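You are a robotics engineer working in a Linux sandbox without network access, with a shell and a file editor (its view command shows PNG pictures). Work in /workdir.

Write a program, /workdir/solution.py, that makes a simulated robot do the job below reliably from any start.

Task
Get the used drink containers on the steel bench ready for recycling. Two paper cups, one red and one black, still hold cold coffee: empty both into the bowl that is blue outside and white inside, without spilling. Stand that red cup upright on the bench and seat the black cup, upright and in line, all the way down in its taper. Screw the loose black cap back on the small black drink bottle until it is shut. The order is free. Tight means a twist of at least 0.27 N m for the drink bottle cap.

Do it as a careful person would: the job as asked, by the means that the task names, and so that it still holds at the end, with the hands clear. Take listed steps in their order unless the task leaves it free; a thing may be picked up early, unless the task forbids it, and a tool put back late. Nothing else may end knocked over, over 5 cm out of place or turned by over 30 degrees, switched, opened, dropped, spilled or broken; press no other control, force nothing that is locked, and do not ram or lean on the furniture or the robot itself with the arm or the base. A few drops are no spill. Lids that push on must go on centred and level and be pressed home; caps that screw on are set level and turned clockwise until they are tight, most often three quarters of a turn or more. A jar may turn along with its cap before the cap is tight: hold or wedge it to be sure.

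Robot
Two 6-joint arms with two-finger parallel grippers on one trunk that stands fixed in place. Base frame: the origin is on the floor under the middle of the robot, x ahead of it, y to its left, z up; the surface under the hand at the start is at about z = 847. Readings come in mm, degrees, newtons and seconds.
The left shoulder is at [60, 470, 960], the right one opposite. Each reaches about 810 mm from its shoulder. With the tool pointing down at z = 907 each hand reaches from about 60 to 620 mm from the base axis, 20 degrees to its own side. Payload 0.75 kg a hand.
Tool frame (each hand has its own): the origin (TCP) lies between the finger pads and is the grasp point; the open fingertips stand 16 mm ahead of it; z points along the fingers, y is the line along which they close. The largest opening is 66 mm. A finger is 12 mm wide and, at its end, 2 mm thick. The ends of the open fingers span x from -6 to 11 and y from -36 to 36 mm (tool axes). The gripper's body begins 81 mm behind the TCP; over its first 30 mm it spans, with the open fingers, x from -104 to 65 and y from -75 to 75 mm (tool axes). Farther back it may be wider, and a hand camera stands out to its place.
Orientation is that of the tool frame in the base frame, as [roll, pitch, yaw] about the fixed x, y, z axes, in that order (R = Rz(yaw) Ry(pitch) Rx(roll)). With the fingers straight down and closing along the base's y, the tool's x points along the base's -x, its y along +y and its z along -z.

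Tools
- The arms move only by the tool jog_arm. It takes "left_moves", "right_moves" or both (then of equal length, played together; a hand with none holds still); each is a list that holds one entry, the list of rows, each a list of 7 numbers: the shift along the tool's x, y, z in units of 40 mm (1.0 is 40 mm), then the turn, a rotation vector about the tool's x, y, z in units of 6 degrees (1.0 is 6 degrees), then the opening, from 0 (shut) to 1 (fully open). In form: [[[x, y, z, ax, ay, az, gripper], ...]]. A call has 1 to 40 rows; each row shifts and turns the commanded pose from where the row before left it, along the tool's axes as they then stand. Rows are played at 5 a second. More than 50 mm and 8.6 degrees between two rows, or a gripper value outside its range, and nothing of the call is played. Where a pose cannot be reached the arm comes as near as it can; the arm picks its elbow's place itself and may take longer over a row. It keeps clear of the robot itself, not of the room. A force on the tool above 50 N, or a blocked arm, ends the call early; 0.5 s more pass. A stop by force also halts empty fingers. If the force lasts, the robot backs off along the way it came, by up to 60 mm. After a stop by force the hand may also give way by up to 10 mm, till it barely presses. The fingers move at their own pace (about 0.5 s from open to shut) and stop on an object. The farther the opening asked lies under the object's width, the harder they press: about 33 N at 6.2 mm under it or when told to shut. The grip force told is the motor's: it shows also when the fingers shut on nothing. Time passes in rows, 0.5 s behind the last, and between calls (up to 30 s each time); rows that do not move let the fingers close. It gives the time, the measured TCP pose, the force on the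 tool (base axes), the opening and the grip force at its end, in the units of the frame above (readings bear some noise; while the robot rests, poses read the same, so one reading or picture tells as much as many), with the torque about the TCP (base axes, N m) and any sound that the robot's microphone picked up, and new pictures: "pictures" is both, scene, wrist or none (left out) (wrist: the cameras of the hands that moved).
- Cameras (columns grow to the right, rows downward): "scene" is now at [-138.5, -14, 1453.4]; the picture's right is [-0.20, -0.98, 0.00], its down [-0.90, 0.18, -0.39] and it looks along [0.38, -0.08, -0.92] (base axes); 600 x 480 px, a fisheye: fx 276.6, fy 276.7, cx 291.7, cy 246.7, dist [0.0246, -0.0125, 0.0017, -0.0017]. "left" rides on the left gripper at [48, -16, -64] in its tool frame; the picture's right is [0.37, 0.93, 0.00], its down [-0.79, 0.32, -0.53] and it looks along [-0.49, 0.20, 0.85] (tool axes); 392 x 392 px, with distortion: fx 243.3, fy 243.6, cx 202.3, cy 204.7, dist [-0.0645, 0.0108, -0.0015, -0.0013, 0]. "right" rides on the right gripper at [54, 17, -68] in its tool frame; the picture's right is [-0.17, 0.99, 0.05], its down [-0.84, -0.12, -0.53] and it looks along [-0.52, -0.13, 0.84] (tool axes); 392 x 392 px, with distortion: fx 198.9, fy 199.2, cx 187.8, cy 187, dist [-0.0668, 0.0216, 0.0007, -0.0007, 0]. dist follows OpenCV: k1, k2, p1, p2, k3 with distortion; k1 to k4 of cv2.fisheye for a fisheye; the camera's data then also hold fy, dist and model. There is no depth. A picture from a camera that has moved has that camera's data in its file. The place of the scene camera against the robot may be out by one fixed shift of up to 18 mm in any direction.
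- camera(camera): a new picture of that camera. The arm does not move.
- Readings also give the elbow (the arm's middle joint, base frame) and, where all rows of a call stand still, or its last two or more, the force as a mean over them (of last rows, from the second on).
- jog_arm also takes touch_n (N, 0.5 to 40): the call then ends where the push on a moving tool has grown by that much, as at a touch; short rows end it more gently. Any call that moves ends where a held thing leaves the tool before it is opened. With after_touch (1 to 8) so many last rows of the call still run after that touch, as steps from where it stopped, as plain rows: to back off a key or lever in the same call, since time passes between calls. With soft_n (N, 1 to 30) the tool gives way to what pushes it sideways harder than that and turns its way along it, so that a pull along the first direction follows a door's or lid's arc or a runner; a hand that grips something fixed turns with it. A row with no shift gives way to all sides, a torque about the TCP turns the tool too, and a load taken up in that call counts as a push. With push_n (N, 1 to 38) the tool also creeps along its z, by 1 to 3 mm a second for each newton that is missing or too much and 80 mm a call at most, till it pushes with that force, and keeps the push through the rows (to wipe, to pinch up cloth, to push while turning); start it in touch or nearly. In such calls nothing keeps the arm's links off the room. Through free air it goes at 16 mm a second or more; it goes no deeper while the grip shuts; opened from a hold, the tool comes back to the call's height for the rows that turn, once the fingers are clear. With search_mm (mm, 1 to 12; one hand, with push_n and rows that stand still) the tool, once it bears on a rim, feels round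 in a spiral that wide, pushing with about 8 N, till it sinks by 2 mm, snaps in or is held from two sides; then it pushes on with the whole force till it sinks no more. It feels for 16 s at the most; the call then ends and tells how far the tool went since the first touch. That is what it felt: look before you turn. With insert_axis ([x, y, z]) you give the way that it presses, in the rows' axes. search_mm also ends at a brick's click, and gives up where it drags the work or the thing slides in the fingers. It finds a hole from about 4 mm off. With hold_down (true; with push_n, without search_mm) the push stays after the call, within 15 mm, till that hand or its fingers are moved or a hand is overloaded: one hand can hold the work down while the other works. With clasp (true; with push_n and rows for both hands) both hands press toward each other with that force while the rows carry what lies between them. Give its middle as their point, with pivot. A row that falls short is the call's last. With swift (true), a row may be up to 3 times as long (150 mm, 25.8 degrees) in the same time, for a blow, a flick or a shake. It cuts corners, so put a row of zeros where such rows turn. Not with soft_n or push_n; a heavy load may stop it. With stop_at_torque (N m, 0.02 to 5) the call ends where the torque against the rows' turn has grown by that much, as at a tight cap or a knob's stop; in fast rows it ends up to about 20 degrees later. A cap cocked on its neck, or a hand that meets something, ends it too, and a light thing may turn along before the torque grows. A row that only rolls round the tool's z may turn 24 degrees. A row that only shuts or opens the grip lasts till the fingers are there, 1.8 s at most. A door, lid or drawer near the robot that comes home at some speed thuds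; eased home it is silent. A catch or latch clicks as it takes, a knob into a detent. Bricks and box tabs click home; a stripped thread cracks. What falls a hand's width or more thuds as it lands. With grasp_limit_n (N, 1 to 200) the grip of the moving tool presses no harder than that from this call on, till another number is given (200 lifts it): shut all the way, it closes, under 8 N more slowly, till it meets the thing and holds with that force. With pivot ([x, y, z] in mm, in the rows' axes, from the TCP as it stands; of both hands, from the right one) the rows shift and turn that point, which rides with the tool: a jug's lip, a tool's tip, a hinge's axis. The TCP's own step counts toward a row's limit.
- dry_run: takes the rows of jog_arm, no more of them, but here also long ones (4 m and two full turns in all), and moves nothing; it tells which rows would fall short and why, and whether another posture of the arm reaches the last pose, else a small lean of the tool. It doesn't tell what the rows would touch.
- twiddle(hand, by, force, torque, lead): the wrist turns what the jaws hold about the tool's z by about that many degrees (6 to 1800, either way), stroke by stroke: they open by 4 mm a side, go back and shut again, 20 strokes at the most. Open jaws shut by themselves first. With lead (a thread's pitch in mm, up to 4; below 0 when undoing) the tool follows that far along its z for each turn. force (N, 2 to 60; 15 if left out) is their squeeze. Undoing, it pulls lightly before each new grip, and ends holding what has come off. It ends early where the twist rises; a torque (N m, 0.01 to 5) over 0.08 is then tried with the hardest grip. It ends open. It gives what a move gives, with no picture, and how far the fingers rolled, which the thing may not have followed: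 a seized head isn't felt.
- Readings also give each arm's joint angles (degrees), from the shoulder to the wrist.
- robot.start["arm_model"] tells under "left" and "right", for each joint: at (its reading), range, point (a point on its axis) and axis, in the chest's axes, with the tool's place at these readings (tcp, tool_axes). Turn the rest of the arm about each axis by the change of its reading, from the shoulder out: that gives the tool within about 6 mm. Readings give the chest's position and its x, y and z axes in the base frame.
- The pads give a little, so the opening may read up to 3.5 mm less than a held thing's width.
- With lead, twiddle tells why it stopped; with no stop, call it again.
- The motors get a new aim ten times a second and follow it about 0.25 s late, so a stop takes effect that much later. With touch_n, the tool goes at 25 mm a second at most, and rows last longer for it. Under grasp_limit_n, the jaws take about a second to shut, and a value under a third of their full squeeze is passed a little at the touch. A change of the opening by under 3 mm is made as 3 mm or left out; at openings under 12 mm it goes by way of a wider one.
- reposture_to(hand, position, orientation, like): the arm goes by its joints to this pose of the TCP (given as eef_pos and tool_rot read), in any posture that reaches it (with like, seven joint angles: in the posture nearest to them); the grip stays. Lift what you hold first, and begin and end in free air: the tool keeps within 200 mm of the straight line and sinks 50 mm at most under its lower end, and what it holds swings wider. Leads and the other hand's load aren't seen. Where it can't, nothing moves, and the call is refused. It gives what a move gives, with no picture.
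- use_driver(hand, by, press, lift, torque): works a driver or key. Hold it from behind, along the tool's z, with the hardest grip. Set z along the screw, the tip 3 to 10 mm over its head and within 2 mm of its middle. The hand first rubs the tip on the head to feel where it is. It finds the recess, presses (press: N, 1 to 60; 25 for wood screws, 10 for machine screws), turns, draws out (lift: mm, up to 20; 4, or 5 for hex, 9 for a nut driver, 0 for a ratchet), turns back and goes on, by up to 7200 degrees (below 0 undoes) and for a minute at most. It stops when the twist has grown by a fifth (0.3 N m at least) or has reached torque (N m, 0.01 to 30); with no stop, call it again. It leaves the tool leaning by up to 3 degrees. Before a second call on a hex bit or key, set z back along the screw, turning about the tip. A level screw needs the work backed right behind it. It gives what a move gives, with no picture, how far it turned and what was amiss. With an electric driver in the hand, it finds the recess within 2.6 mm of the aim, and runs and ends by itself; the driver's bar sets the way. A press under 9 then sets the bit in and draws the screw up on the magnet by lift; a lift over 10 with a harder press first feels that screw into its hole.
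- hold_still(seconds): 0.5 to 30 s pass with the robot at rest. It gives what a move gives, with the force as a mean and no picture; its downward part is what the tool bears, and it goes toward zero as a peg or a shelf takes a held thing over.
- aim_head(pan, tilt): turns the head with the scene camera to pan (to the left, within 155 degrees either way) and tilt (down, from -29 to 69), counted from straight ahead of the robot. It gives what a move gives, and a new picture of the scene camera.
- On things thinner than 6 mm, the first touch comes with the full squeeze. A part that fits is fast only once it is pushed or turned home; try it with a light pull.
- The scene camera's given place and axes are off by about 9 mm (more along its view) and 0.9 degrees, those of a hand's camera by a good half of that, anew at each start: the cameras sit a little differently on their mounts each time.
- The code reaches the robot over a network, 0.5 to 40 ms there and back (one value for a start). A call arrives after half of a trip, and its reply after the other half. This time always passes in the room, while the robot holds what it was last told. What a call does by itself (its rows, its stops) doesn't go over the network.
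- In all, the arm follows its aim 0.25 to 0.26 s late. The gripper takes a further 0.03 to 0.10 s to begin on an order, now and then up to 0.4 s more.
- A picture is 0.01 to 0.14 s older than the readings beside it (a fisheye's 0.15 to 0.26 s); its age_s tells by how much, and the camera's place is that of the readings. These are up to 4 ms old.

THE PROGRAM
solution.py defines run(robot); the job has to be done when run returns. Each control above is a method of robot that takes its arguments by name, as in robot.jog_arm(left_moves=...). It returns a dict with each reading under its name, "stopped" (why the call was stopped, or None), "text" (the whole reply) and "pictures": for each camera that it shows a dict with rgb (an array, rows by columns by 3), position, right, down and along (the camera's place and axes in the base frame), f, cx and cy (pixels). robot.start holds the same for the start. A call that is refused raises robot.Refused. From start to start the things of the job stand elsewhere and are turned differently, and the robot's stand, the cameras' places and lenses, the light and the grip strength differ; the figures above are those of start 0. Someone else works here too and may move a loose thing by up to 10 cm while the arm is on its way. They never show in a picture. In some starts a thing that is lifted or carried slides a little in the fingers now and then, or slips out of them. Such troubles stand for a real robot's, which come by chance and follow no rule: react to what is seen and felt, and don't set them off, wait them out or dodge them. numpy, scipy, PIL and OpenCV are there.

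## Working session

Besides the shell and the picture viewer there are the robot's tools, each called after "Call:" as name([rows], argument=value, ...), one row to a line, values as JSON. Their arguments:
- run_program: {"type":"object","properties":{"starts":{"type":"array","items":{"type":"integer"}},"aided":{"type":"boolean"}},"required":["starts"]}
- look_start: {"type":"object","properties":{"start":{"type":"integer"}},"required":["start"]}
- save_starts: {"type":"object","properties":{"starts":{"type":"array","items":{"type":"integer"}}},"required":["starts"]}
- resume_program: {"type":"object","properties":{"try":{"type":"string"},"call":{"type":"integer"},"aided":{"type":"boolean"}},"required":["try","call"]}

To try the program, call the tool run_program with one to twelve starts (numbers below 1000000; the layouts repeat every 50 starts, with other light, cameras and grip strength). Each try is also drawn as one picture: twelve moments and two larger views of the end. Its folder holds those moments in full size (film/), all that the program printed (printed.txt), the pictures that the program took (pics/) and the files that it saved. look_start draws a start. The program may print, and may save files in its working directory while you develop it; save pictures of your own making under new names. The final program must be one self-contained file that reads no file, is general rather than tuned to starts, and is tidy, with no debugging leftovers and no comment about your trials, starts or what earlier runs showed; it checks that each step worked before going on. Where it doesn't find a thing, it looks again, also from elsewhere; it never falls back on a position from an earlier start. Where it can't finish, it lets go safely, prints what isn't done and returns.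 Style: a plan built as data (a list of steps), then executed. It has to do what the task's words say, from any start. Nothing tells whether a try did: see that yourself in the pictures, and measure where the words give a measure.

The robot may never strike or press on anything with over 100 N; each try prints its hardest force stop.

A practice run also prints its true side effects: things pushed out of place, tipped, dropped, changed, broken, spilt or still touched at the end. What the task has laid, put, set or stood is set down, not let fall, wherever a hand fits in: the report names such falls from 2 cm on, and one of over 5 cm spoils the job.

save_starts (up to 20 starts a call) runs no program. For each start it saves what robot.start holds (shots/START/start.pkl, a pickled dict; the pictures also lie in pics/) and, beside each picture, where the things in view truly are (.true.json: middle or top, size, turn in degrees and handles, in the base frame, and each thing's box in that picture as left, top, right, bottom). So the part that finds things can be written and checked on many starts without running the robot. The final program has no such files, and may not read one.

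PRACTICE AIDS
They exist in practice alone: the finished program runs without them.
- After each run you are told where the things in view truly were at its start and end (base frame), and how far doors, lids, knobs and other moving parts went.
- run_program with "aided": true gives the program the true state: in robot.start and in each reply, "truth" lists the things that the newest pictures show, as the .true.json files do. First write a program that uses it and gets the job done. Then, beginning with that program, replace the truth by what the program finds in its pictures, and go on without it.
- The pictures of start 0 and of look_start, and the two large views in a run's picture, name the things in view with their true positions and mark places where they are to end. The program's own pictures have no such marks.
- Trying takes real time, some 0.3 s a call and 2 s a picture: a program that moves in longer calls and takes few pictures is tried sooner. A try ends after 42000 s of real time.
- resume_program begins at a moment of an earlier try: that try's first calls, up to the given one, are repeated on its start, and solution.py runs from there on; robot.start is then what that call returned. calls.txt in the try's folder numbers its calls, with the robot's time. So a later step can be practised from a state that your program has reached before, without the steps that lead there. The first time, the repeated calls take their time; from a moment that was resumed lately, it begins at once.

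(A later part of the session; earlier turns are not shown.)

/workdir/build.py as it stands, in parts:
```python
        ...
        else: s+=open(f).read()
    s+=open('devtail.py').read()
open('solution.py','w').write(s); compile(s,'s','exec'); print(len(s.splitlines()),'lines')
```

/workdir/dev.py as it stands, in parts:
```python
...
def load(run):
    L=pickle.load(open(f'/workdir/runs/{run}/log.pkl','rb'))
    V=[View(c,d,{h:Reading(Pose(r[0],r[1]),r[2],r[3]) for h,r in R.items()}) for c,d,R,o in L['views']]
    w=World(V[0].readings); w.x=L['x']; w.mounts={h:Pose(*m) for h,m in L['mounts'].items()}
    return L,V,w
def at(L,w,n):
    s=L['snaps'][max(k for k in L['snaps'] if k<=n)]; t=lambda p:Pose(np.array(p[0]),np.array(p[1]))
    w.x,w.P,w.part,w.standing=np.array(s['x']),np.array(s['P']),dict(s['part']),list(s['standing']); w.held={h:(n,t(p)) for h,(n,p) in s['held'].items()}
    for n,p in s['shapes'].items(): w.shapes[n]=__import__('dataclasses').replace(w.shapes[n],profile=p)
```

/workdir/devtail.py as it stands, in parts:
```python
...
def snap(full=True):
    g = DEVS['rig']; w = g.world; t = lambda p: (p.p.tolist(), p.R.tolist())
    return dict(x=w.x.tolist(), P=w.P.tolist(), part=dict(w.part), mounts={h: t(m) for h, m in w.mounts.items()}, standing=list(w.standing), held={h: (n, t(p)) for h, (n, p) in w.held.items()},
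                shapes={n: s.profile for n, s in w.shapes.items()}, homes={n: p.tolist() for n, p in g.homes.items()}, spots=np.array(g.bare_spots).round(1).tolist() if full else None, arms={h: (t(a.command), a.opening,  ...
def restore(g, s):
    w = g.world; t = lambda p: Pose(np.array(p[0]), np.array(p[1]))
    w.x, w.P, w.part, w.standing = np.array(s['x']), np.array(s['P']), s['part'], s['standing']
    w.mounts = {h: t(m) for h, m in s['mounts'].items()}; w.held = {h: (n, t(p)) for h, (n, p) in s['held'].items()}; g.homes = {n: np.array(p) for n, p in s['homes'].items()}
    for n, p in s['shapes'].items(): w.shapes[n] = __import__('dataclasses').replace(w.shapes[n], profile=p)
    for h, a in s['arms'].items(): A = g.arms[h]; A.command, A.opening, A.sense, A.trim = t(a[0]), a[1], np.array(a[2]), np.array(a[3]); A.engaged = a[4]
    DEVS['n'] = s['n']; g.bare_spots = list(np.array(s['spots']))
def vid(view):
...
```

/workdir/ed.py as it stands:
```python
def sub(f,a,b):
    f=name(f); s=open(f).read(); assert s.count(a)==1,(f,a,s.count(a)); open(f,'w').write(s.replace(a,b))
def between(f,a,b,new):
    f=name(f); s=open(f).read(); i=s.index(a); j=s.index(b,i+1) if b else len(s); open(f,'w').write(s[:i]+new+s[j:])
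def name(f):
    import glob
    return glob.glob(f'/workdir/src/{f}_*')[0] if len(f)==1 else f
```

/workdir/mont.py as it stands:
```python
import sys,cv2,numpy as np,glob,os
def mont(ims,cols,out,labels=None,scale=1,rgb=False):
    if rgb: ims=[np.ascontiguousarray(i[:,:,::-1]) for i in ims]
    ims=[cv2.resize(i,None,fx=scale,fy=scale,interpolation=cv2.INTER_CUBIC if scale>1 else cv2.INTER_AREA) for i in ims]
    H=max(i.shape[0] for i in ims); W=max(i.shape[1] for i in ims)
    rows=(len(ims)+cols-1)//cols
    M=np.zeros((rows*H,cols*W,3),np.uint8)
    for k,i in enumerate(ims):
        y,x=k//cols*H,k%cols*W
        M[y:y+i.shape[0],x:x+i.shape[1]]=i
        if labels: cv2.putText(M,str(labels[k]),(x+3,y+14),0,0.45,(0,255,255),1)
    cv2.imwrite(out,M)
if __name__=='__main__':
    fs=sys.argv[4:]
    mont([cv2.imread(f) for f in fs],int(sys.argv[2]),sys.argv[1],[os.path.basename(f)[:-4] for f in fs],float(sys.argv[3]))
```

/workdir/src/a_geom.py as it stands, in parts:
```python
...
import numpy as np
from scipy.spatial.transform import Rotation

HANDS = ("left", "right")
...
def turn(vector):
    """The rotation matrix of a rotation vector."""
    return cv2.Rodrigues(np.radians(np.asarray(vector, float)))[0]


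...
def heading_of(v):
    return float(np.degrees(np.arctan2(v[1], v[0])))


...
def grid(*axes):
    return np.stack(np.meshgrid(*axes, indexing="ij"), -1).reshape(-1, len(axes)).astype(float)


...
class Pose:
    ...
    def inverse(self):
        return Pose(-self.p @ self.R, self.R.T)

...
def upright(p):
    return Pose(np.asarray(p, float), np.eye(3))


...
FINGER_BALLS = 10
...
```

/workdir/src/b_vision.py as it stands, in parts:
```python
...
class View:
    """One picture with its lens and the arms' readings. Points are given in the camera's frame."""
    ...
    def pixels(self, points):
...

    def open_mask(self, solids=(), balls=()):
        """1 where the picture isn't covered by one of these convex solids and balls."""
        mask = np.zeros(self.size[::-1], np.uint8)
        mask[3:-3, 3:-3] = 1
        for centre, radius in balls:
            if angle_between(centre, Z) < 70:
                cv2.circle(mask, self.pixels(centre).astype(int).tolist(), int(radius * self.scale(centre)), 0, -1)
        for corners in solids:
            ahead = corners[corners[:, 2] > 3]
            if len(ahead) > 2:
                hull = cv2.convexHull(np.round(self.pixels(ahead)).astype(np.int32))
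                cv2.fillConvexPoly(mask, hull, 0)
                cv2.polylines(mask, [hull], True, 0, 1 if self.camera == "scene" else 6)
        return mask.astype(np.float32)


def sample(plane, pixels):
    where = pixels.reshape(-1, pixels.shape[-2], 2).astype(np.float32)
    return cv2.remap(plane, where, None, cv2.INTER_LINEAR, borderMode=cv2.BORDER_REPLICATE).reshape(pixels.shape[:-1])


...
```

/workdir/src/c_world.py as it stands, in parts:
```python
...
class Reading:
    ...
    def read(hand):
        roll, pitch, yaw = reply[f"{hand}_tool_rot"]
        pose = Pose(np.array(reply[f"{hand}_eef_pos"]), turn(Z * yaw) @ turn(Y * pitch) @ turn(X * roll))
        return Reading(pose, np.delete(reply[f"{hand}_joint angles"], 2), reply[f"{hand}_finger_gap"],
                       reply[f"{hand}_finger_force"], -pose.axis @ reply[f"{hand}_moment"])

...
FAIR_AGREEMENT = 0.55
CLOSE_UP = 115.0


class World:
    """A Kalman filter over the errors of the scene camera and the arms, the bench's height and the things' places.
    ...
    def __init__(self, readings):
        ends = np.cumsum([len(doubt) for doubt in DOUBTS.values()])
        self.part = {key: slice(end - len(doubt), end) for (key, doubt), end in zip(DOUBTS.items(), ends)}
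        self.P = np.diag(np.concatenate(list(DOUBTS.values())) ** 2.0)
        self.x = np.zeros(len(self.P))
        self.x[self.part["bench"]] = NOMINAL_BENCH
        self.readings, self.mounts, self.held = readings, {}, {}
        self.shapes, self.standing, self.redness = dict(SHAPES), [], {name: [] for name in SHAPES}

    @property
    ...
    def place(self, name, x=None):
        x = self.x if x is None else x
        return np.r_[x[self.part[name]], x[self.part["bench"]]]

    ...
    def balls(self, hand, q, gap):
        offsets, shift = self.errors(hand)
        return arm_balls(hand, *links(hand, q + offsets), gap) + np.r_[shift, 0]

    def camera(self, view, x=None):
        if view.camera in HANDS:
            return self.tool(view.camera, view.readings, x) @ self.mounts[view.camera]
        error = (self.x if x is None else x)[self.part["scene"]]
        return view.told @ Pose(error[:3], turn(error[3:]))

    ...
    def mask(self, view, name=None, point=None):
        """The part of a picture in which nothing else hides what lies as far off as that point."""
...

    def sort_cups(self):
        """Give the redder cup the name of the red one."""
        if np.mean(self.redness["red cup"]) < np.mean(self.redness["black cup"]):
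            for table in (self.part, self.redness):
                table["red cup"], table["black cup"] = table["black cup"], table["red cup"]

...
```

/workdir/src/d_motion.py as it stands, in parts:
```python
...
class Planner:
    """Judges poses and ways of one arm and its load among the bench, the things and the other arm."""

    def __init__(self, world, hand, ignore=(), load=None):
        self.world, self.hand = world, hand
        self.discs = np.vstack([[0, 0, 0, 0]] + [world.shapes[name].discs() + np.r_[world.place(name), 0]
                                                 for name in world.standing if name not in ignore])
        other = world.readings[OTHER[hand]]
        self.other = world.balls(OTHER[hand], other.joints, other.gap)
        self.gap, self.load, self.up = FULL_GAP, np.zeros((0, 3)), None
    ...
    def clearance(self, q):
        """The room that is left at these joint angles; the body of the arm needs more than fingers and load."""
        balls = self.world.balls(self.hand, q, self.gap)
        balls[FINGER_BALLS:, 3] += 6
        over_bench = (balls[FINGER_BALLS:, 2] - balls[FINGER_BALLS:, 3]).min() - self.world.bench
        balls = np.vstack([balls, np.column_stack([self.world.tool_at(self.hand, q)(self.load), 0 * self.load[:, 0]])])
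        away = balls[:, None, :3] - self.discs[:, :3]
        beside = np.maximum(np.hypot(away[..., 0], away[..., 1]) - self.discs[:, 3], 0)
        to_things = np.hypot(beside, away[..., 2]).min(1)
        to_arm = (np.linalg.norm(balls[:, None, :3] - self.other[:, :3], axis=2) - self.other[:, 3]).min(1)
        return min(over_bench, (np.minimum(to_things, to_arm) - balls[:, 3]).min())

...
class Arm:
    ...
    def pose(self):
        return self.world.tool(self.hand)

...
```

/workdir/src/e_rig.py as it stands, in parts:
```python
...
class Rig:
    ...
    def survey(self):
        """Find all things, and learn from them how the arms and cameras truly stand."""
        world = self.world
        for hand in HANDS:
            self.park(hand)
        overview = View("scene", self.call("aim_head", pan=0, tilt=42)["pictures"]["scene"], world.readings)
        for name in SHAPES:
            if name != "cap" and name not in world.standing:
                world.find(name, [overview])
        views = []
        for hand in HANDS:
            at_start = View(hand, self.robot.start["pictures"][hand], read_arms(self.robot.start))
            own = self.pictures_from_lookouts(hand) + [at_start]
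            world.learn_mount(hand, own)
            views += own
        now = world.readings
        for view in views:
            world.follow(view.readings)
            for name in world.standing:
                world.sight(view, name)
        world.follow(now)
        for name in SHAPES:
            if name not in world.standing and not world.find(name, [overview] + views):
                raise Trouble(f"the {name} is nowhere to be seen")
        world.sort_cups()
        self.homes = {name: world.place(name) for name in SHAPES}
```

View /workdir/tmp/a.png

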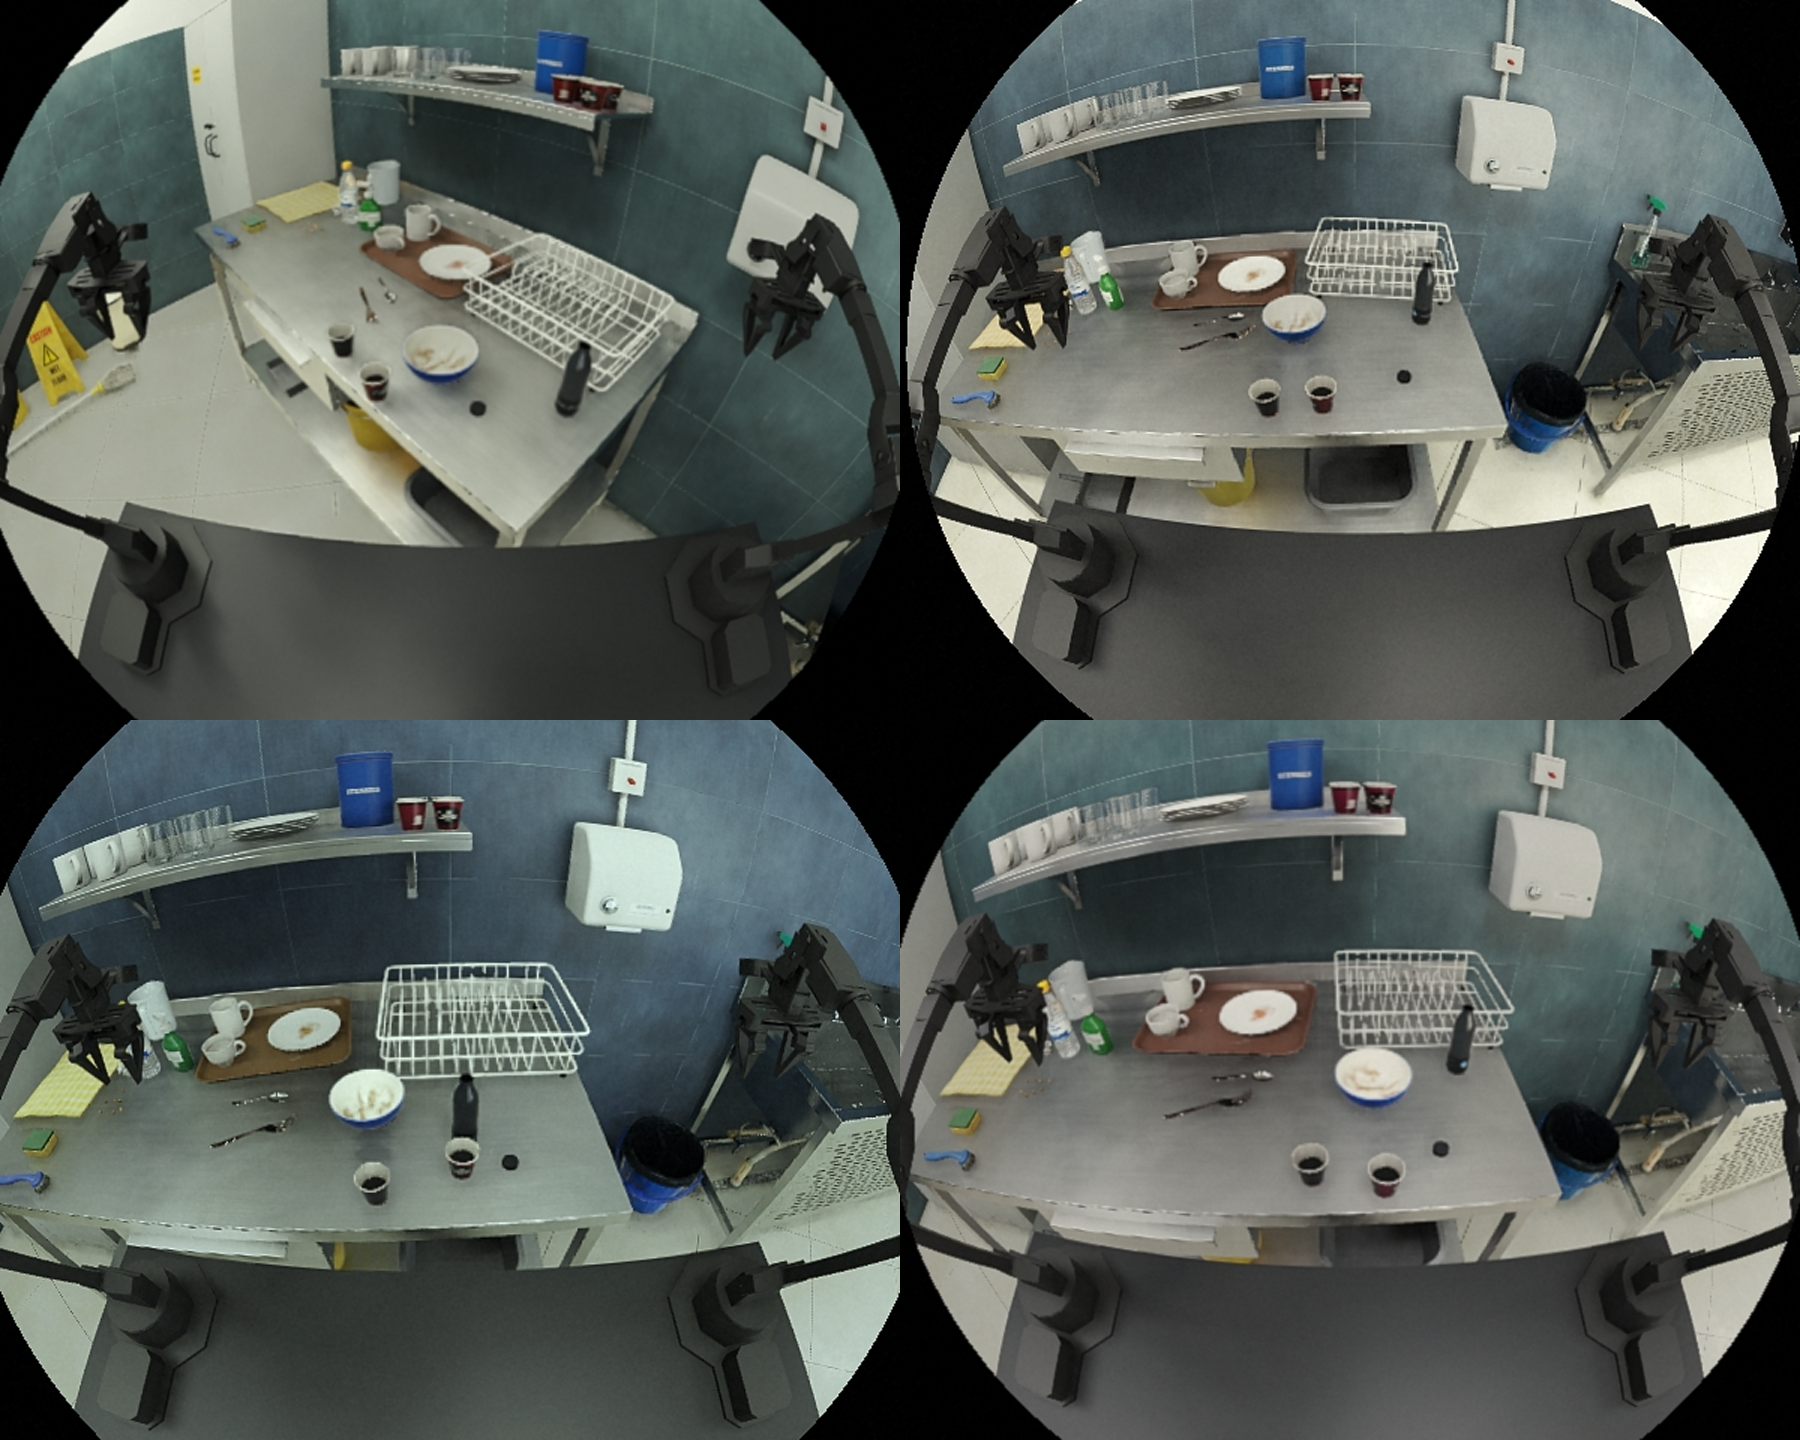

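```bash
cd /workdir && cat > t_rack.py <<'E'
from dev import *
import os
D=[]
for r in sorted(os.listdir('runs')):
    if r[:3] not in ('016','017','021','022','028','029'): continue
    try: L,V,w=load(r)
    except Exception as e: continue
    v=[v for v in V if v.camera=='scene'][0]
    rack=[t for c in L['calls'] for t in c[2].get('truth',[]) if t['name']=='dish rack']
    n=min(k for k,s in L['snaps'].items() if s['homes']); at(L,w,n)
    D.append((r,v.data,{h:(x.pose.p,x.pose.R,x.joints,x.gap) for h,x in v.readings.items()},L['snaps'][n],rack[0] if rack else None))
pickle.dump(D,open('tmp/rack.pkl','wb')); print(len(D),[(d[0],d[4] and (d[4]['centre'],d[4]['size'],d[4]['yaw'])) for d in D])
E
python3 t_rack.py; python3 - <<'E'
from dev import *
D=pickle.load(open('tmp/rack.pkl','rb'))
ims=[]
for r,d,R,s,rack in D[-12:]:
    rgb=d['rgb']; shade=np.log(rgb.min(2).astype(np.float32)+40)
    rid=cv2.morphologyEx(shade,cv2.MORPH_TOPHAT,np.ones((5,5)))
    den=cv2.blur(np.minimum(rid,0.2),(11,11))
    im=np.dstack([np.clip(den*2000,0,255)]*3).astype(np.uint8); im[den>0.06,0]=255
    ims.append(im[100:380,100:520])
mont(ims,4,'tmp/a.png',[d[0] for d in D[-12:]],rgb=True)
E
```

```text
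37 [('016_start1', ([827.0, -170.0, 906.0], [392.0, 299.0, 117.0], -96.0)), ('016_start27', ([762.0, -159.0, 907.0], [410.0, 313.0, 122.0], -87.0)), ('016_start8', ([868.0, -66.0, 920.0], [431.0, 328.0, 128.0], -84.0)), ('017_start1', ([827.0, -170.0, 906.0], [392.0, 299.0, 117.0], -96.0)), ('017_start27', ([762.0, -159.0, 907.0], [410.0, 313.0, 122.0], -87.0)), ('017_start30', ([806.0, -95.0, 916.0], [431.0, 328.0, 128.0], -90.0)), ('017_start35', ([786.0, -146.0, 911.0], [421.0, 321.0, 125.0], -82.0)), ('021_start11', ([847.0, 80.0, 916.0], [421.0, 321.0, 125.0], -85.0)), ('021_start2', ([727.0, -285.0, 921.0], [414.0, 315.0, 123.0], -136.0)), ('021_start22', ([778.0, -175.0, 918.0], [409.0, 312.0, 122.0], -94.0)), ('021_start3', ([771.0, -86.0, 926.0], [454.0, 346.0, 135.0], -87.0)), ('021_start4', ([769.0, -240.0, 909.0], [436.0, 332.0, 130.0], -98.0)), ('021_start5', ([879.0, -130.0, 918.0], [422.0, 321.0, 125.0], -84.0)), ('021_start6', ([732.0, -61.0, 920.0], [433.0, 330.0, 129.0], -86.0)), ('021_start9', ([938.0, -83.0, 918.0], [393.0, 299.0, 117.0], -95.0)), ('022_start1', ([827.0, -170.0, 906.0], [392.0, 299.0, 117.0], -96.0)), ('022_start11', ([847.0, 80.0, 916.0], [421.0, 321.0, 125.0], -85.0)), ('022_start22', ([778.0, -175.0, 918.0], [409.0, 312.0, 122.0], -94.0)), ('022_start6', ([732.0, -61.0, 920.0], [433.0, 330.0, 129.0], -86.0)), ('028_start11', ([847.0, 80.0, 916.0], [421.0, 321.0, 125.0], -85.0)), ('028_start14', ([843.0, -252.0, 917.0], [448.0, 341.0, 133.0], -100.0)), ('028_start2', ([727.0, -285.0, 921.0], [414.0, 315.0, 123.0], -136.0)), ('028_start21', ([834.0, -203.0, 912.0], [442.0, 337.0, 131.0], -95.0)), ('028_start22', ([778.0, -175.0, 918.0], [409.0, 312.0, 122.0], -94.0)), ('028_start31', ([839.0, -121.0, 900.0], [399.0, 304.0, 119.0], -103.0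)), ('028_start32', ([785.0, -197.0, 918.0], [405.0, 309.0, 121.0], -95.0)), ('028_start5', ([879.0, -130.0, 918.0], [422.0, 321.0, 125.0], -84.0)), ('028_start6', ([732.0, -61.0, 920.0], [433.0, 330.0, 129.0], -86.0)), ('028_start7', ([846.0, -175.0, 916.0], [433.0, 330.0, 129.0], -95.0)), ('029_start52', ([727.0, -285.0, 921.0], [414.0, 315.0, 123.0], -136.0)), ('029_start59', ([938.0, -83.0, 918.0], [393.0, 299.0, 117.0], -95.0)), ('029_start60', ([792.0, -204.0, 901.0], [396.0, 302.0, 118.0], -107.0)), ('029_start62', ([763.0, -38.0, 909.0], [454.0, 346.0, 135.0], -86.0)), ('029_start63', ([818.0, -169.0, 917.0], [399.0, 304.0, 119.0], -87.0)), ('029_start65', ([802.0, -140.0, 916.0], [390.0, 297.0, 116.0], -97.0)), ('029_start66', ([821.0, -119.0, 904.0], [396.0, 302.0, 118.0], -89.0)), ('029_start67', ([775.0, -205.0, 918.0], [425.0, 323.0, 126.0], -89.0))]
```

View /workdir/tmp/a.png

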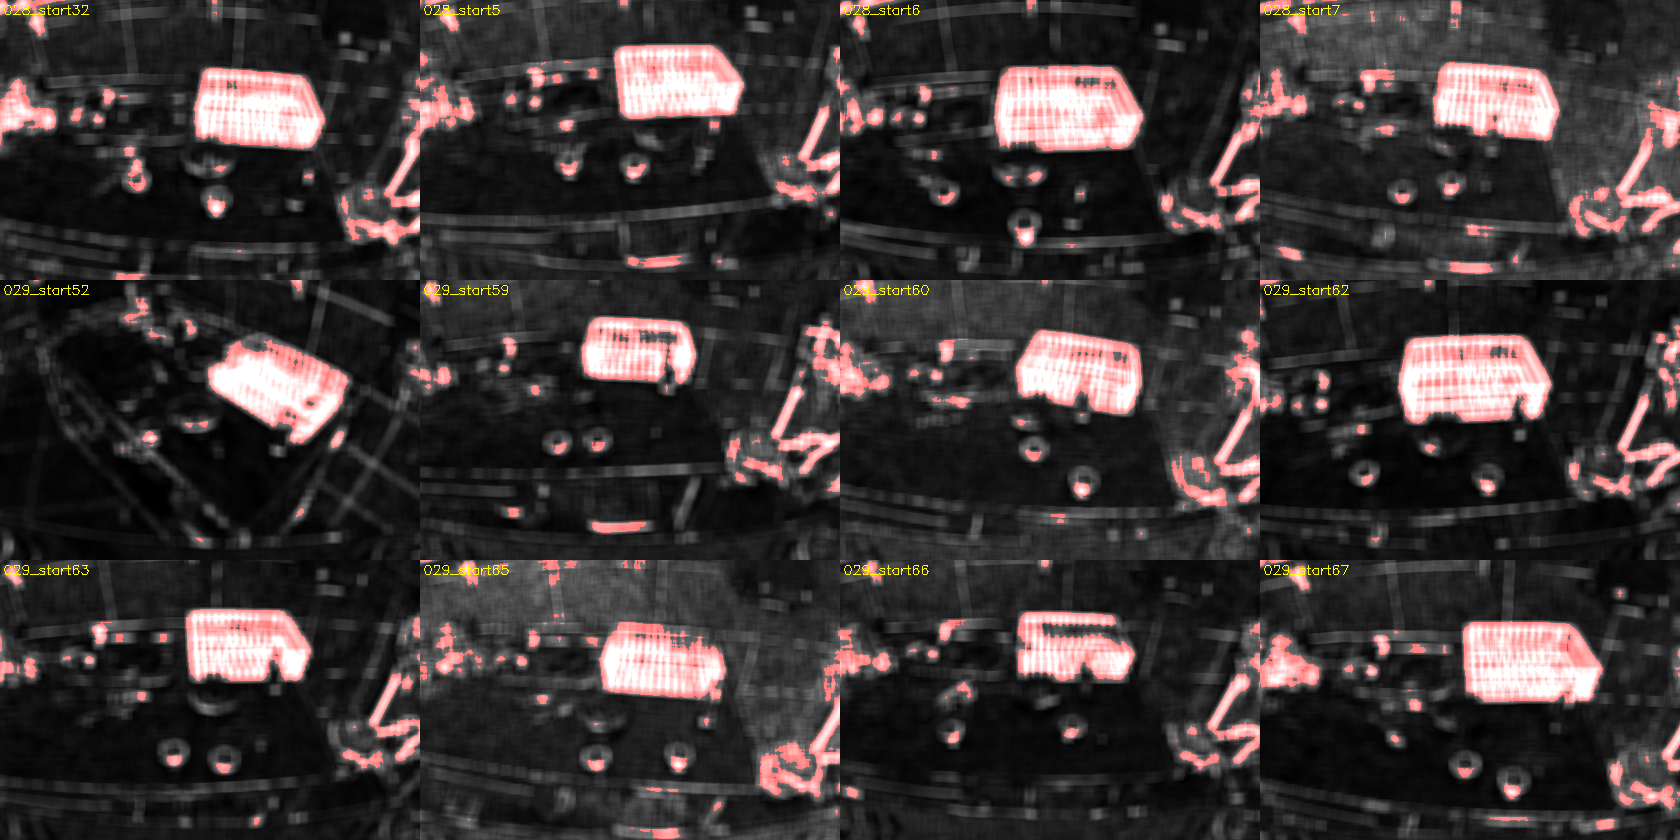

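```bash
cd /workdir && python3 - <<'E'
from ed import *
sub('b','''    def open_mask(self, solids=(), balls=()):''','''    def wirework(self):
        """1 on the largest patch that is dense with thin bright lines."""
        ridges = cv2.morphologyEx(np.log(np.min(self.planes, axis=0) + 40), cv2.MORPH_TOPHAT, np.ones((5, 5)))
        dense = (cv2.blur(np.minimum(ridges, 0.2), (11, 11)) > 0.065).astype(np.uint8)
        dense = cv2.morphologyEx(dense, cv2.MORPH_OPEN, cv2.getStructuringElement(cv2.MORPH_ELLIPSE, (15, 15)))
        patches, _ = cv2.findContours(dense, cv2.RETR_EXTERNAL, cv2.CHAIN_APPROX_SIMPLE)
        largest = [cv2.convexHull(patch) for patch in sorted(patches, key=cv2.contourArea)[-1:]]
        return cv2.fillPoly(np.zeros(dense.shape, np.float32), largest, 1)

    def open_mask(self, solids=(), balls=()):''')
sub('c','''    def sort_cups(self):''','''    def find_rack(self, view):
        """Put a box round the wire dish rack, the one other tall thing within the arms' reach."""
        wires, to_camera = view.wirework(), self.camera(view).inverse()
        cells = grid(np.arange(300, 1200, 6), np.arange(-700, 700, 6), [self.bench]).reshape(150, -1, 3)
        covered = np.min([sample(wires, view.pixels(to_camera(cells + Z * h))) for h in (30, RACK_HEIGHT - 10)], axis=0)
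        if (covered > 0.5).any():
            centre, size, angle = cv2.minAreaRect(cells[covered > 0.5][:, :2].astype(np.float32))
            self.rack = Pose(np.r_[centre, self.bench], turn(Z * angle)), np.r_[np.divide(size, 2), RACK_HEIGHT]

    def from_rack(self, points):
        """The distance of points from the dish rack."""
        pose, half_size = self.rack
        return np.linalg.norm(np.maximum(np.abs(pose.inverse()(points)) - half_size, 0), axis=-1)

    def sort_cups(self):''')
sub('c','''CLOSE_UP = 115.0
''','''CLOSE_UP = 115.0
RACK_HEIGHT = 135.0
''')
sub('c','''        self.readings, self.mounts, self.held = readings, {}, {}
''','''        self.readings, self.mounts, self.held = readings, {}, {}
        self.rack = upright([0, 0, 0]), np.zeros(3)
''')
E
cat > t_rack2.py <<'E'
from dev import *
D=pickle.load(open('tmp/rack.pkl','rb'))
seen=set()
for r,d,R,s,rack in D:
    if r[4:] in seen: continue
    seen.add(r[4:])
    v=View('scene',d,{h:Reading(Pose(x[0],x[1]),x[2],x[3]) for h,x in R.items()}); w=World(v.readings); at(dict(snaps={0:s}),w,0)
    w.find_rack(v)
    T=Pose(np.array(rack['centre']),turn(Z*rack['yaw'])); c=T(grid((-.5,.5),(-.5,.5),[0])*rack['size']); c=c[np.argsort(c[:,0])]
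    p,h=w.rack
    loc=np.abs(p.inverse()(c))-h
    print(r,'size',2*h[:2],rack['size'][:2],'dyaw %.0f'%((heading_of(p.R[:,0])-rack['yaw']+45)%90-45),'front corners out by',loc[:2,:2].ravel(), 'bottle %.0f bowl %.0f'%(w.from_rack(w.place('bottle')),w.from_rack(w.place('bowl'))))
E
python3 t_rack2.py
```

```text
016_start1 size [420.0 246.0] [392.0, 299.0] dyaw 6 front corners out by [-20.7  -9.8  -9.4 -50.8] bottle 97 bowl 63
016_start27 size [233.1 426.2] [410.0, 313.0] dyaw -1 front corners out by [-36.6  -9.0 -44.8  -7.2] bottle 130 bowl 100
016_start8 size [387.0 475.9] [431.0, 328.0] dyaw -4 front corners out by [ -1.1 -33.2 -27.5 -12.5] bottle 223 bowl 82
017_start30 size [462.0 408.0] [431.0, 328.0] dyaw 0 front corners out by [-25.5 -24.0  -5.5 -24.0] bottle 86 bowl 118
017_start35 size [389.5 447.2] [421.0, 321.0] dyaw 0 front corners out by [-14.2 -12.9 -13.3 -13.3] bottle 38 bowl 148
021_start11 size [378.6 448.1] [421.0, 321.0] dyaw 0 front corners out by [-33.1 -14.5 -30.8 -12.6] bottle 117 bowl 100
021_start2 size [432.7 343.7] [414.0, 315.0] dyaw 1 front corners out by [ -0.8 -17.1   4.7 -11.6] bottle 47 bowl 163
021_start22 size [437.6 367.8] [409.0, 312.0] dyaw 1 front corners out by [-11.9 -30.9 -16.8 -35.4] bottle 34 bowl 98
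021_start3 size [510.0 444.0] [454.0, 346.0] dyaw -3 front corners out by [-44.4   1.6 -12.3 -22.1] bottle 147 bowl 79
021_start4 size [458.5 386.3] [436.0, 332.0] dyaw 1 front corners out by [-10.4  -9.5 -12.2 -19.3] bottle 121 bowl 115
021_start5 size [399.9 459.6] [422.0, 321.0] dyaw -1 front corners out by [-32.4  -8.4 -36.5 -29.2] bottle 165 bowl 110
021_start6 size [468.0 372.0] [433.0, 330.0] dyaw -4 front corners out by [-20.5  -0.3 -15.5 -30.5] bottle 245 bowl 100
021_start9 size [420.0 360.0] [393.0, 299.0] dyaw 5 front corners out by [-20.3  -9.9  -8.2 -44.2] bottle 38 bowl 101
028_start14 size [499.6 449.7] [448.0, 341.0] dyaw -0 front corners out by [-25.9 -33.1 -25.7 -30.7] bottle 127 bowl 72
028_start21 size [470.4 421.0] [442.0, 337.0] dyaw 2 front corners out by [-23.2 -35.3  -5.4 -47.9] bottle 128 bowl 53
028_start31 size [414.7 346.3] [399.0, 304.0] dyaw -1 front corners out by [-23.1 -55.1   7.3 -47.9] bottle 77 bowl 112
028_start32 size [427.4 360.3] [405.0, 309.0] dyaw -1 front corners out by [ -6.5 -36.1 -16.0 -28.2] bottle 214 bowl 107
028_start7 size [477.3 410.7] [433.0, 330.0] dyaw -1 front corners out by [-21.7 -40.6 -22.6 -36.3] bottle 62 bowl 74
029_start52 size [407.8 325.0] [414.0, 315.0] dyaw 5 front corners out by [-22.0  -7.9   3.1  -3.1] bottle 53 bowl 152
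029_start59 size [306.0 384.0] [393.0, 299.0] dyaw 5 front corners out by [81.7 38.1  3.8  3.8] bottle 42 bowl 104
029_start60 size [417.4 347.2] [396.0, 302.0] dyaw -1 front corners out by [-18.4 -31.1  -3.2 -21.2] bottle 26 bowl 104
029_start62 size [492.0 414.0] [454.0, 346.0] dyaw -4 front corners out by [-23.6  -4.6 -15.5 -36.3] bottle 41 bowl 93
029_start63 size [351.6 420.9] [399.0, 304.0] dyaw -1 front corners out by [-37.8 -17.9 -41.4  -4.0] bottle 25 bowl 102
029_start65 size [435.4 310.0] [390.0, 297.0] dyaw -29 front corners out by [  26.9 -119.5 -121.6   -0.8] bottle 41 bowl 118
029_start66 size [391.8 164.4] [396.0, 302.0] dyaw -12 front corners out by [  1.3   3.2  -5.2 -76.6] bottle 24 bowl 112
029_start67 size [386.5 452.7] [425.0, 323.0] dyaw 1 front corners out by [-25.4   2.3 -16.4 -30.0] bottle 103 bowl 71
```

```bash
cd /workdir && python3 - <<'E'
from ed import *
between('b','''    def wirework(self):''','''    def open_mask(self''','''    def wirework(self, mask):
        """1 on the largest patch that is dense with thin bright lines."""
        ridges = cv2.morphologyEx(np.log(np.min(self.planes, axis=0) + 40), cv2.MORPH_TOPHAT, np.ones((5, 5)))
        dense = cv2.blur(mask * (np.minimum(ridges, 0.2) - 0.063), (15, 15)) > 1e-4
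        dense = cv2.morphologyEx(np.uint8(dense), cv2.MORPH_OPEN, cv2.getStructuringElement(cv2.MORPH_ELLIPSE, (13, 13)))
        patches, _ = cv2.findContours(dense, cv2.RETR_EXTERNAL, cv2.CHAIN_APPROX_SIMPLE)
        largest = [cv2.convexHull(patch) for patch in sorted(patches, key=cv2.contourArea)[-1:]]
        return cv2.fillPoly(np.zeros_like(mask), largest, 1)

''')
between('c','''    def find_rack(self, view):''','''    def sort_cups(self):''','''    def find_rack(self, view):
        """Put planes round the wire dish rack, the one other tall thing within the arms' reach."""
        wires, to_camera = view.wirework(self.mask(view)), self.camera(view).inverse()
        cells = grid(np.arange(300, 1200, 6), np.arange(-700, 700, 6), [self.bench]).reshape(150, -1, 3)
        covered = np.min([sample(wires, view.pixels(to_camera(cells + Z * h))) for h in (16, 110)], axis=0) > 0.5
        if covered.sum() > 300:
            self.rack = ConvexHull(np.vstack([cells[covered], cells[covered] + Z * RACK_HEIGHT])).equations

    def from_rack(self, points):
        return (points @ self.rack[:, :3].T + self.rack[:, 3]).max(-1)

''')
sub('c',"self.rack = upright([0, 0, 0]), np.zeros(3)","self.rack = np.r_[Z, 0][None]")
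sub('a',"from scipy.spatial.transform import Rotation","from scipy.spatial import ConvexHull\nfrom scipy.spatial.transform import Rotation")
E
cat > t_rack2.py <<'E'
from dev import *
D=pickle.load(open('tmp/rack.pkl','rb'))
seen=set()
for r,d,R,s,rack in D:
    if r[4:] in seen: continue
    seen.add(r[4:])
    v=View('scene',d,{h:Reading(Pose(x[0],x[1]),x[2],x[3]) for h,x in R.items()}); w=World(v.readings); at(dict(snaps={0:s}),w,0)
    w.find_rack(v)
    T=Pose(np.array(rack['centre']),turn(Z*rack['yaw'])); c=T(grid((-.5,-.4,-.2,0,.2,.4,.5),(-.5,),[0])*rack['size'])
    print(r,len(w.rack),'front out by',w.from_rack(c), 'bottle %.0f bowl %.0f'%(w.from_rack(w.place('bottle')+Z),w.from_rack(w.place('bowl')+Z)))
E
python3 t_rack2.py
```

```text
016_start1 96 front out by [21.0  3.0 -6.1 -7.1 -7.0  6.5 33.6] bottle 112 bowl 99
016_start27 76 front out by [ 11.1 -27.7 -47.0 -44.2 -32.3 -19.5   6.7] bottle 123 bowl 93
016_start8 108 front out by [ 37.4  16.4 -11.9  -9.1  -2.3   8.5  28.3] bottle 234 bowl 86
017_start30 104 front out by [  7.1 -26.8 -28.4 -23.4 -16.5   4.7  34.3] bottle 95 bowl 112
017_start35 108 front out by [24.3  8.4 -2.6 -6.1 -1.2  6.3 28.6] bottle 45 bowl 164
021_start11 124 front out by [ -3.3 -24.4 -27.7 -28.7 -27.5 -15.1  11.1] bottle 120 bowl 112
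021_start2 92 front out by [ 23.6  -8.5 -16.2 -18.2 -19.3  -6.5  23.3] bottle 47 bowl 169
021_start22 104 front out by [ -5.9 -25.3 -26.2 -26.1 -22.7 -17.0   5.7] bottle 42 bowl 110
021_start3 120 front out by [33.4 11.2 -4.9 -6.5  0.7  8.8 30.8] bottle 147 bowl 112
021_start4 116 front out by [ 13.0  -4.1  -8.7 -10.5  -4.5  17.7  37.7] bottle 124 bowl 143
021_start5 132 front out by [ 29.5  -3.3 -32.6 -38.1 -36.0 -18.5   1.9] bottle 162 bowl 112
021_start6 108 front out by [41.5 23.2 -3.3 -5.3 -4.5  0.7 18.4] bottle 254 bowl 114
021_start9 112 front out by [ -3.0 -27.1 -32.1 -32.0 -26.2  -9.0  21.1] bottle 32 bowl 125
028_start14 124 front out by [ 18.5  -0.3 -15.2 -27.9 -20.5  -5.8  13.3] bottle 131 bowl 104
028_start21 112 front out by [ 23.4  -0.3 -12.1 -20.5 -28.9 -22.8  11.0] bottle 136 bowl 91
028_start31 116 front out by [ 13.6 -18.5 -55.5 -50.4 -40.8 -31.0  -6.2] bottle 96 bowl 106
028_start32 92 front out by [  6.1 -22.1 -26.1 -19.1 -12.0  -5.0  16.4] bottle 236 bowl 111
028_start7 128 front out by [ 16.7  -9.6 -27.9 -32.0 -32.1 -24.5   2.5] bottle 69 bowl 93
029_start52 108 front out by [ 34.3  -4.7 -18.8 -21.1 -22.3 -12.5  18.2] bottle 43 bowl 164
029_start59 92 front out by [39.3 24.0 19.1 20.2 22.4 31.1 53.5] bottle 36 bowl 127
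029_start60 124 front out by [ 17.1 -15.8 -27.0 -20.8 -12.2  -1.3  14.6] bottle 37 bowl 100
029_start62 116 front out by [31.0  4.2 -1.3 -3.1 -4.9 -3.2 18.6] bottle 65 bowl 105
029_start63 112 front out by [  9.3 -24.1 -38.0 -34.8 -28.4 -17.1  10.6] bottle 35 bowl 108
029_start65 112 front out by [ 13.8 -16.8 -20.1 -18.3 -13.3  -5.6  17.1] bottle 108 bowl 138
029_start66 92 front out by [ 26.7  -1.6 -20.6 -20.2 -15.0  -3.7  11.0] bottle 51 bowl 110
029_start67 112 front out by [ 33.2   7.6  -2.5 -11.4 -20.0  -8.0   6.4] bottle 104 bowl 118
```

```bash
cd /workdir && cat > t_rack3.py <<'E'
from dev import *
D=pickle.load(open('tmp/rack.pkl','rb'))
ims=[];lab=[]
for r,d,R,s,rack in D:
    if r not in sys.argv[1:]: continue
    v=View('scene',d,{h:Reading(Pose(x[0],x[1]),x[2],x[3]) for h,x in R.items()}); w=World(v.readings); at(dict(snaps={0:s}),w,0)
    T=Pose(np.array(rack['centre']),turn(Z*rack['yaw'])); c=T(grid((-.5,.5),(-.5,.5),(-.5,.5))*rack['size'])
    k=4; im=cv2.resize(d['rgb'],None,fx=k,fy=k,interpolation=cv2.INTER_CUBIC); m=cv2.resize(v.wirework(w.mask(v)),None,fx=k,fy=k)
    cv2.drawContours(im,cv2.findContours(np.uint8(m>.5),0,1)[0],-1,(255,0,0),1)
    P=(v.pixels(w.camera(v).inverse()(c))+.5)*k
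    for p in P: cv2.circle(im,p.astype(int).tolist(),3,(0,255,0),-1)
    x,y=P.mean(0).astype(int); ims.append(im[y-210:y+230,x-300:x+300]); lab.append(r)
mont(ims,3,'tmp/a.png',lab,rgb=True)
E
python3 t_rack3.py 016_start27 028_start31 029_start59 021_start3 021_start9 021_start6
```

```text
(no output)
```

View /workdir/tmp/a.png

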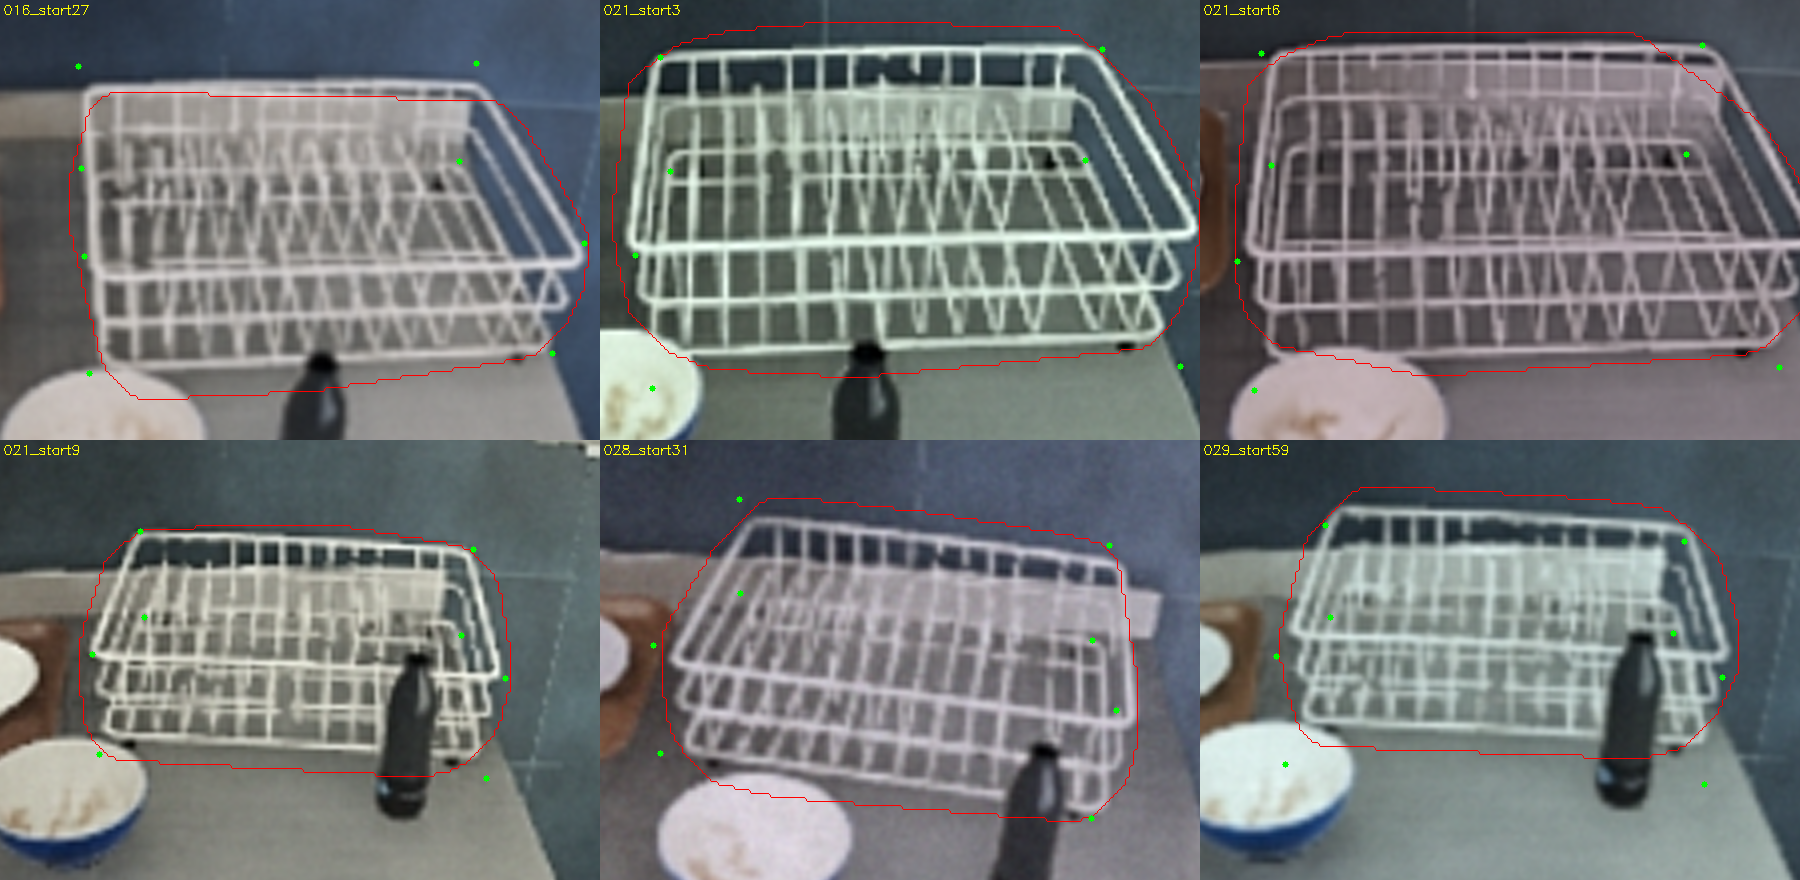

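```bash
cd /workdir && python3 - <<'E'
from ed import *
sub('d','''        over_bench = (balls[FINGER_BALLS:, 2] - balls[FINGER_BALLS:, 3]).min() - self.world.bench
''','''        body = balls[FINGER_BALLS:]
        to_room = (np.minimum(body[:, 2] - self.world.bench, self.world.from_rack(body[:, :3]) - 8) - body[:, 3]).min()
''')
sub('d','''        to_things = np.hypot(beside, away[..., 2]).min(1)
''','''        to_things = np.minimum(np.hypot(beside, away[..., 2]).min(1), self.world.from_rack(balls[:, :3]) + 20)
''')
sub('d',"return min(over_bench, ","return min(to_room, ")
sub('d',"among the bench, the things and the other arm","among the bench, the rack, the things and the other arm")
sub('e','''        world.sort_cups()
''','''        world.sort_cups()
        world.find_rack(overview)
''')
s=open('devtail.py').read()
s=s.replace("return dict(x=w.x.tolist(),","return dict(rack=w.rack.round(4).tolist(), x=w.x.tolist(),").replace("    DEVS['n'] = s['n'];","    w.rack = np.array(s.get('rack', w.rack)); DEVS['n'] = s['n'];")
open('devtail.py','w').write(s)
E
cat > moved.py <<'E'
from dev import *
import os
for r in sorted(os.listdir('runs')):
    if r[:3] not in sys.argv[1:]: continue
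    try: L=pickle.load(open(f'runs/{r}/log.pkl','rb'))
    except Exception: continue
    last={}; out=[]; closed={h:False for h in HANDS}; touched=set()
    for c,a,R in L['calls']:
        if 'clock' not in R: continue
        for h in HANDS:
            if R[h+'_finger_force']>.7:
                for n,(p,t) in last.items():
                    if np.linalg.norm((p-R[h+'_eef_pos'])[:2])<50: touched.add(n)
        T=R.get('truth',[]); cups=[t for t in T if 'paper' in t['name']]
        for t in T:
            if 'centre' not in t or ('paper' in t['name'] and len(cups)<2): continue
            n=t['name']+('2' if len(cups)==2 and t is cups[1] else ''); p=np.array(t['centre'])
            if n in last and np.linalg.norm(p-last[n][0])>8 and n not in touched: out.append(f"{n} t{last[n][1]:.0f}-{R['clock']:.0f} {p-last[n][0]}")
            if n in last and np.linalg.norm(p-last[n][0])<1 and all(np.linalg.norm(p-R[h+'_eef_pos'])>200 for h in HANDS): touched.discard(n)
            last[n]=p,R['clock']
    print(r,out[:4])
E
python3 moved.py 016 017 021 022 028 029
```

```text
016_start1 []
016_start27 []
016_start8 []
017_start1 []
017_start27 []
017_start30 []
017_start35 []
021_start11 []
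021_start2 ['dish rack t398-400 [ 0.0 11.0  0.0]', 'dish rack t512-516 [18.0  0.0  0.0]']
021_start22 ['used paper cup t692-694 [8.0 6.0 0.0]']
021_start3 []
021_start4 []
021_start5 []
021_start6 []
021_start9 []
022_start1 []
022_start11 []
022_start22 []
022_start6 []
028_start11 []
028_start14 []
028_start2 []
028_start21 []
028_start22 []
028_start31 []
028_start32 []
028_start5 []
028_start6 []
028_start7 []
029_start52 ['drink bottle cap t258-259 [11.0  5.0  0.0]']
029_start59 []
029_start60 ['clean paper cup t443-443 [ 4.0 68.0  0.0]', 'clean paper cup t443-443 [ 66.0 -73.0   0.0]']
029_start62 ['empty drink bottle t167-169 [-105.0    3.0 -906.0]', 'drink bottle cap t167-169 [130.0 364.0   0.0]']
029_start63 []
029_start65 []
029_start66 ['clean paper cup t477-477 [  1.0 -68.0   0.0]', 'clean paper cup t477-477 [69.0 69.0  0.0]', 'clean paper cup t477-477 [  1.0 -68.0   0.0]']
029_start67 ['used paper cup t26-26 [ 50.0 113.0   0.0]', 'used paper cup t26-29 [ -50.0 -113.0    0.0]', 'used fork t162-164 [ -2.0 -17.0   3.0]', 'used fork t164-166 [-19.0 -81.0  -3.0]']
```

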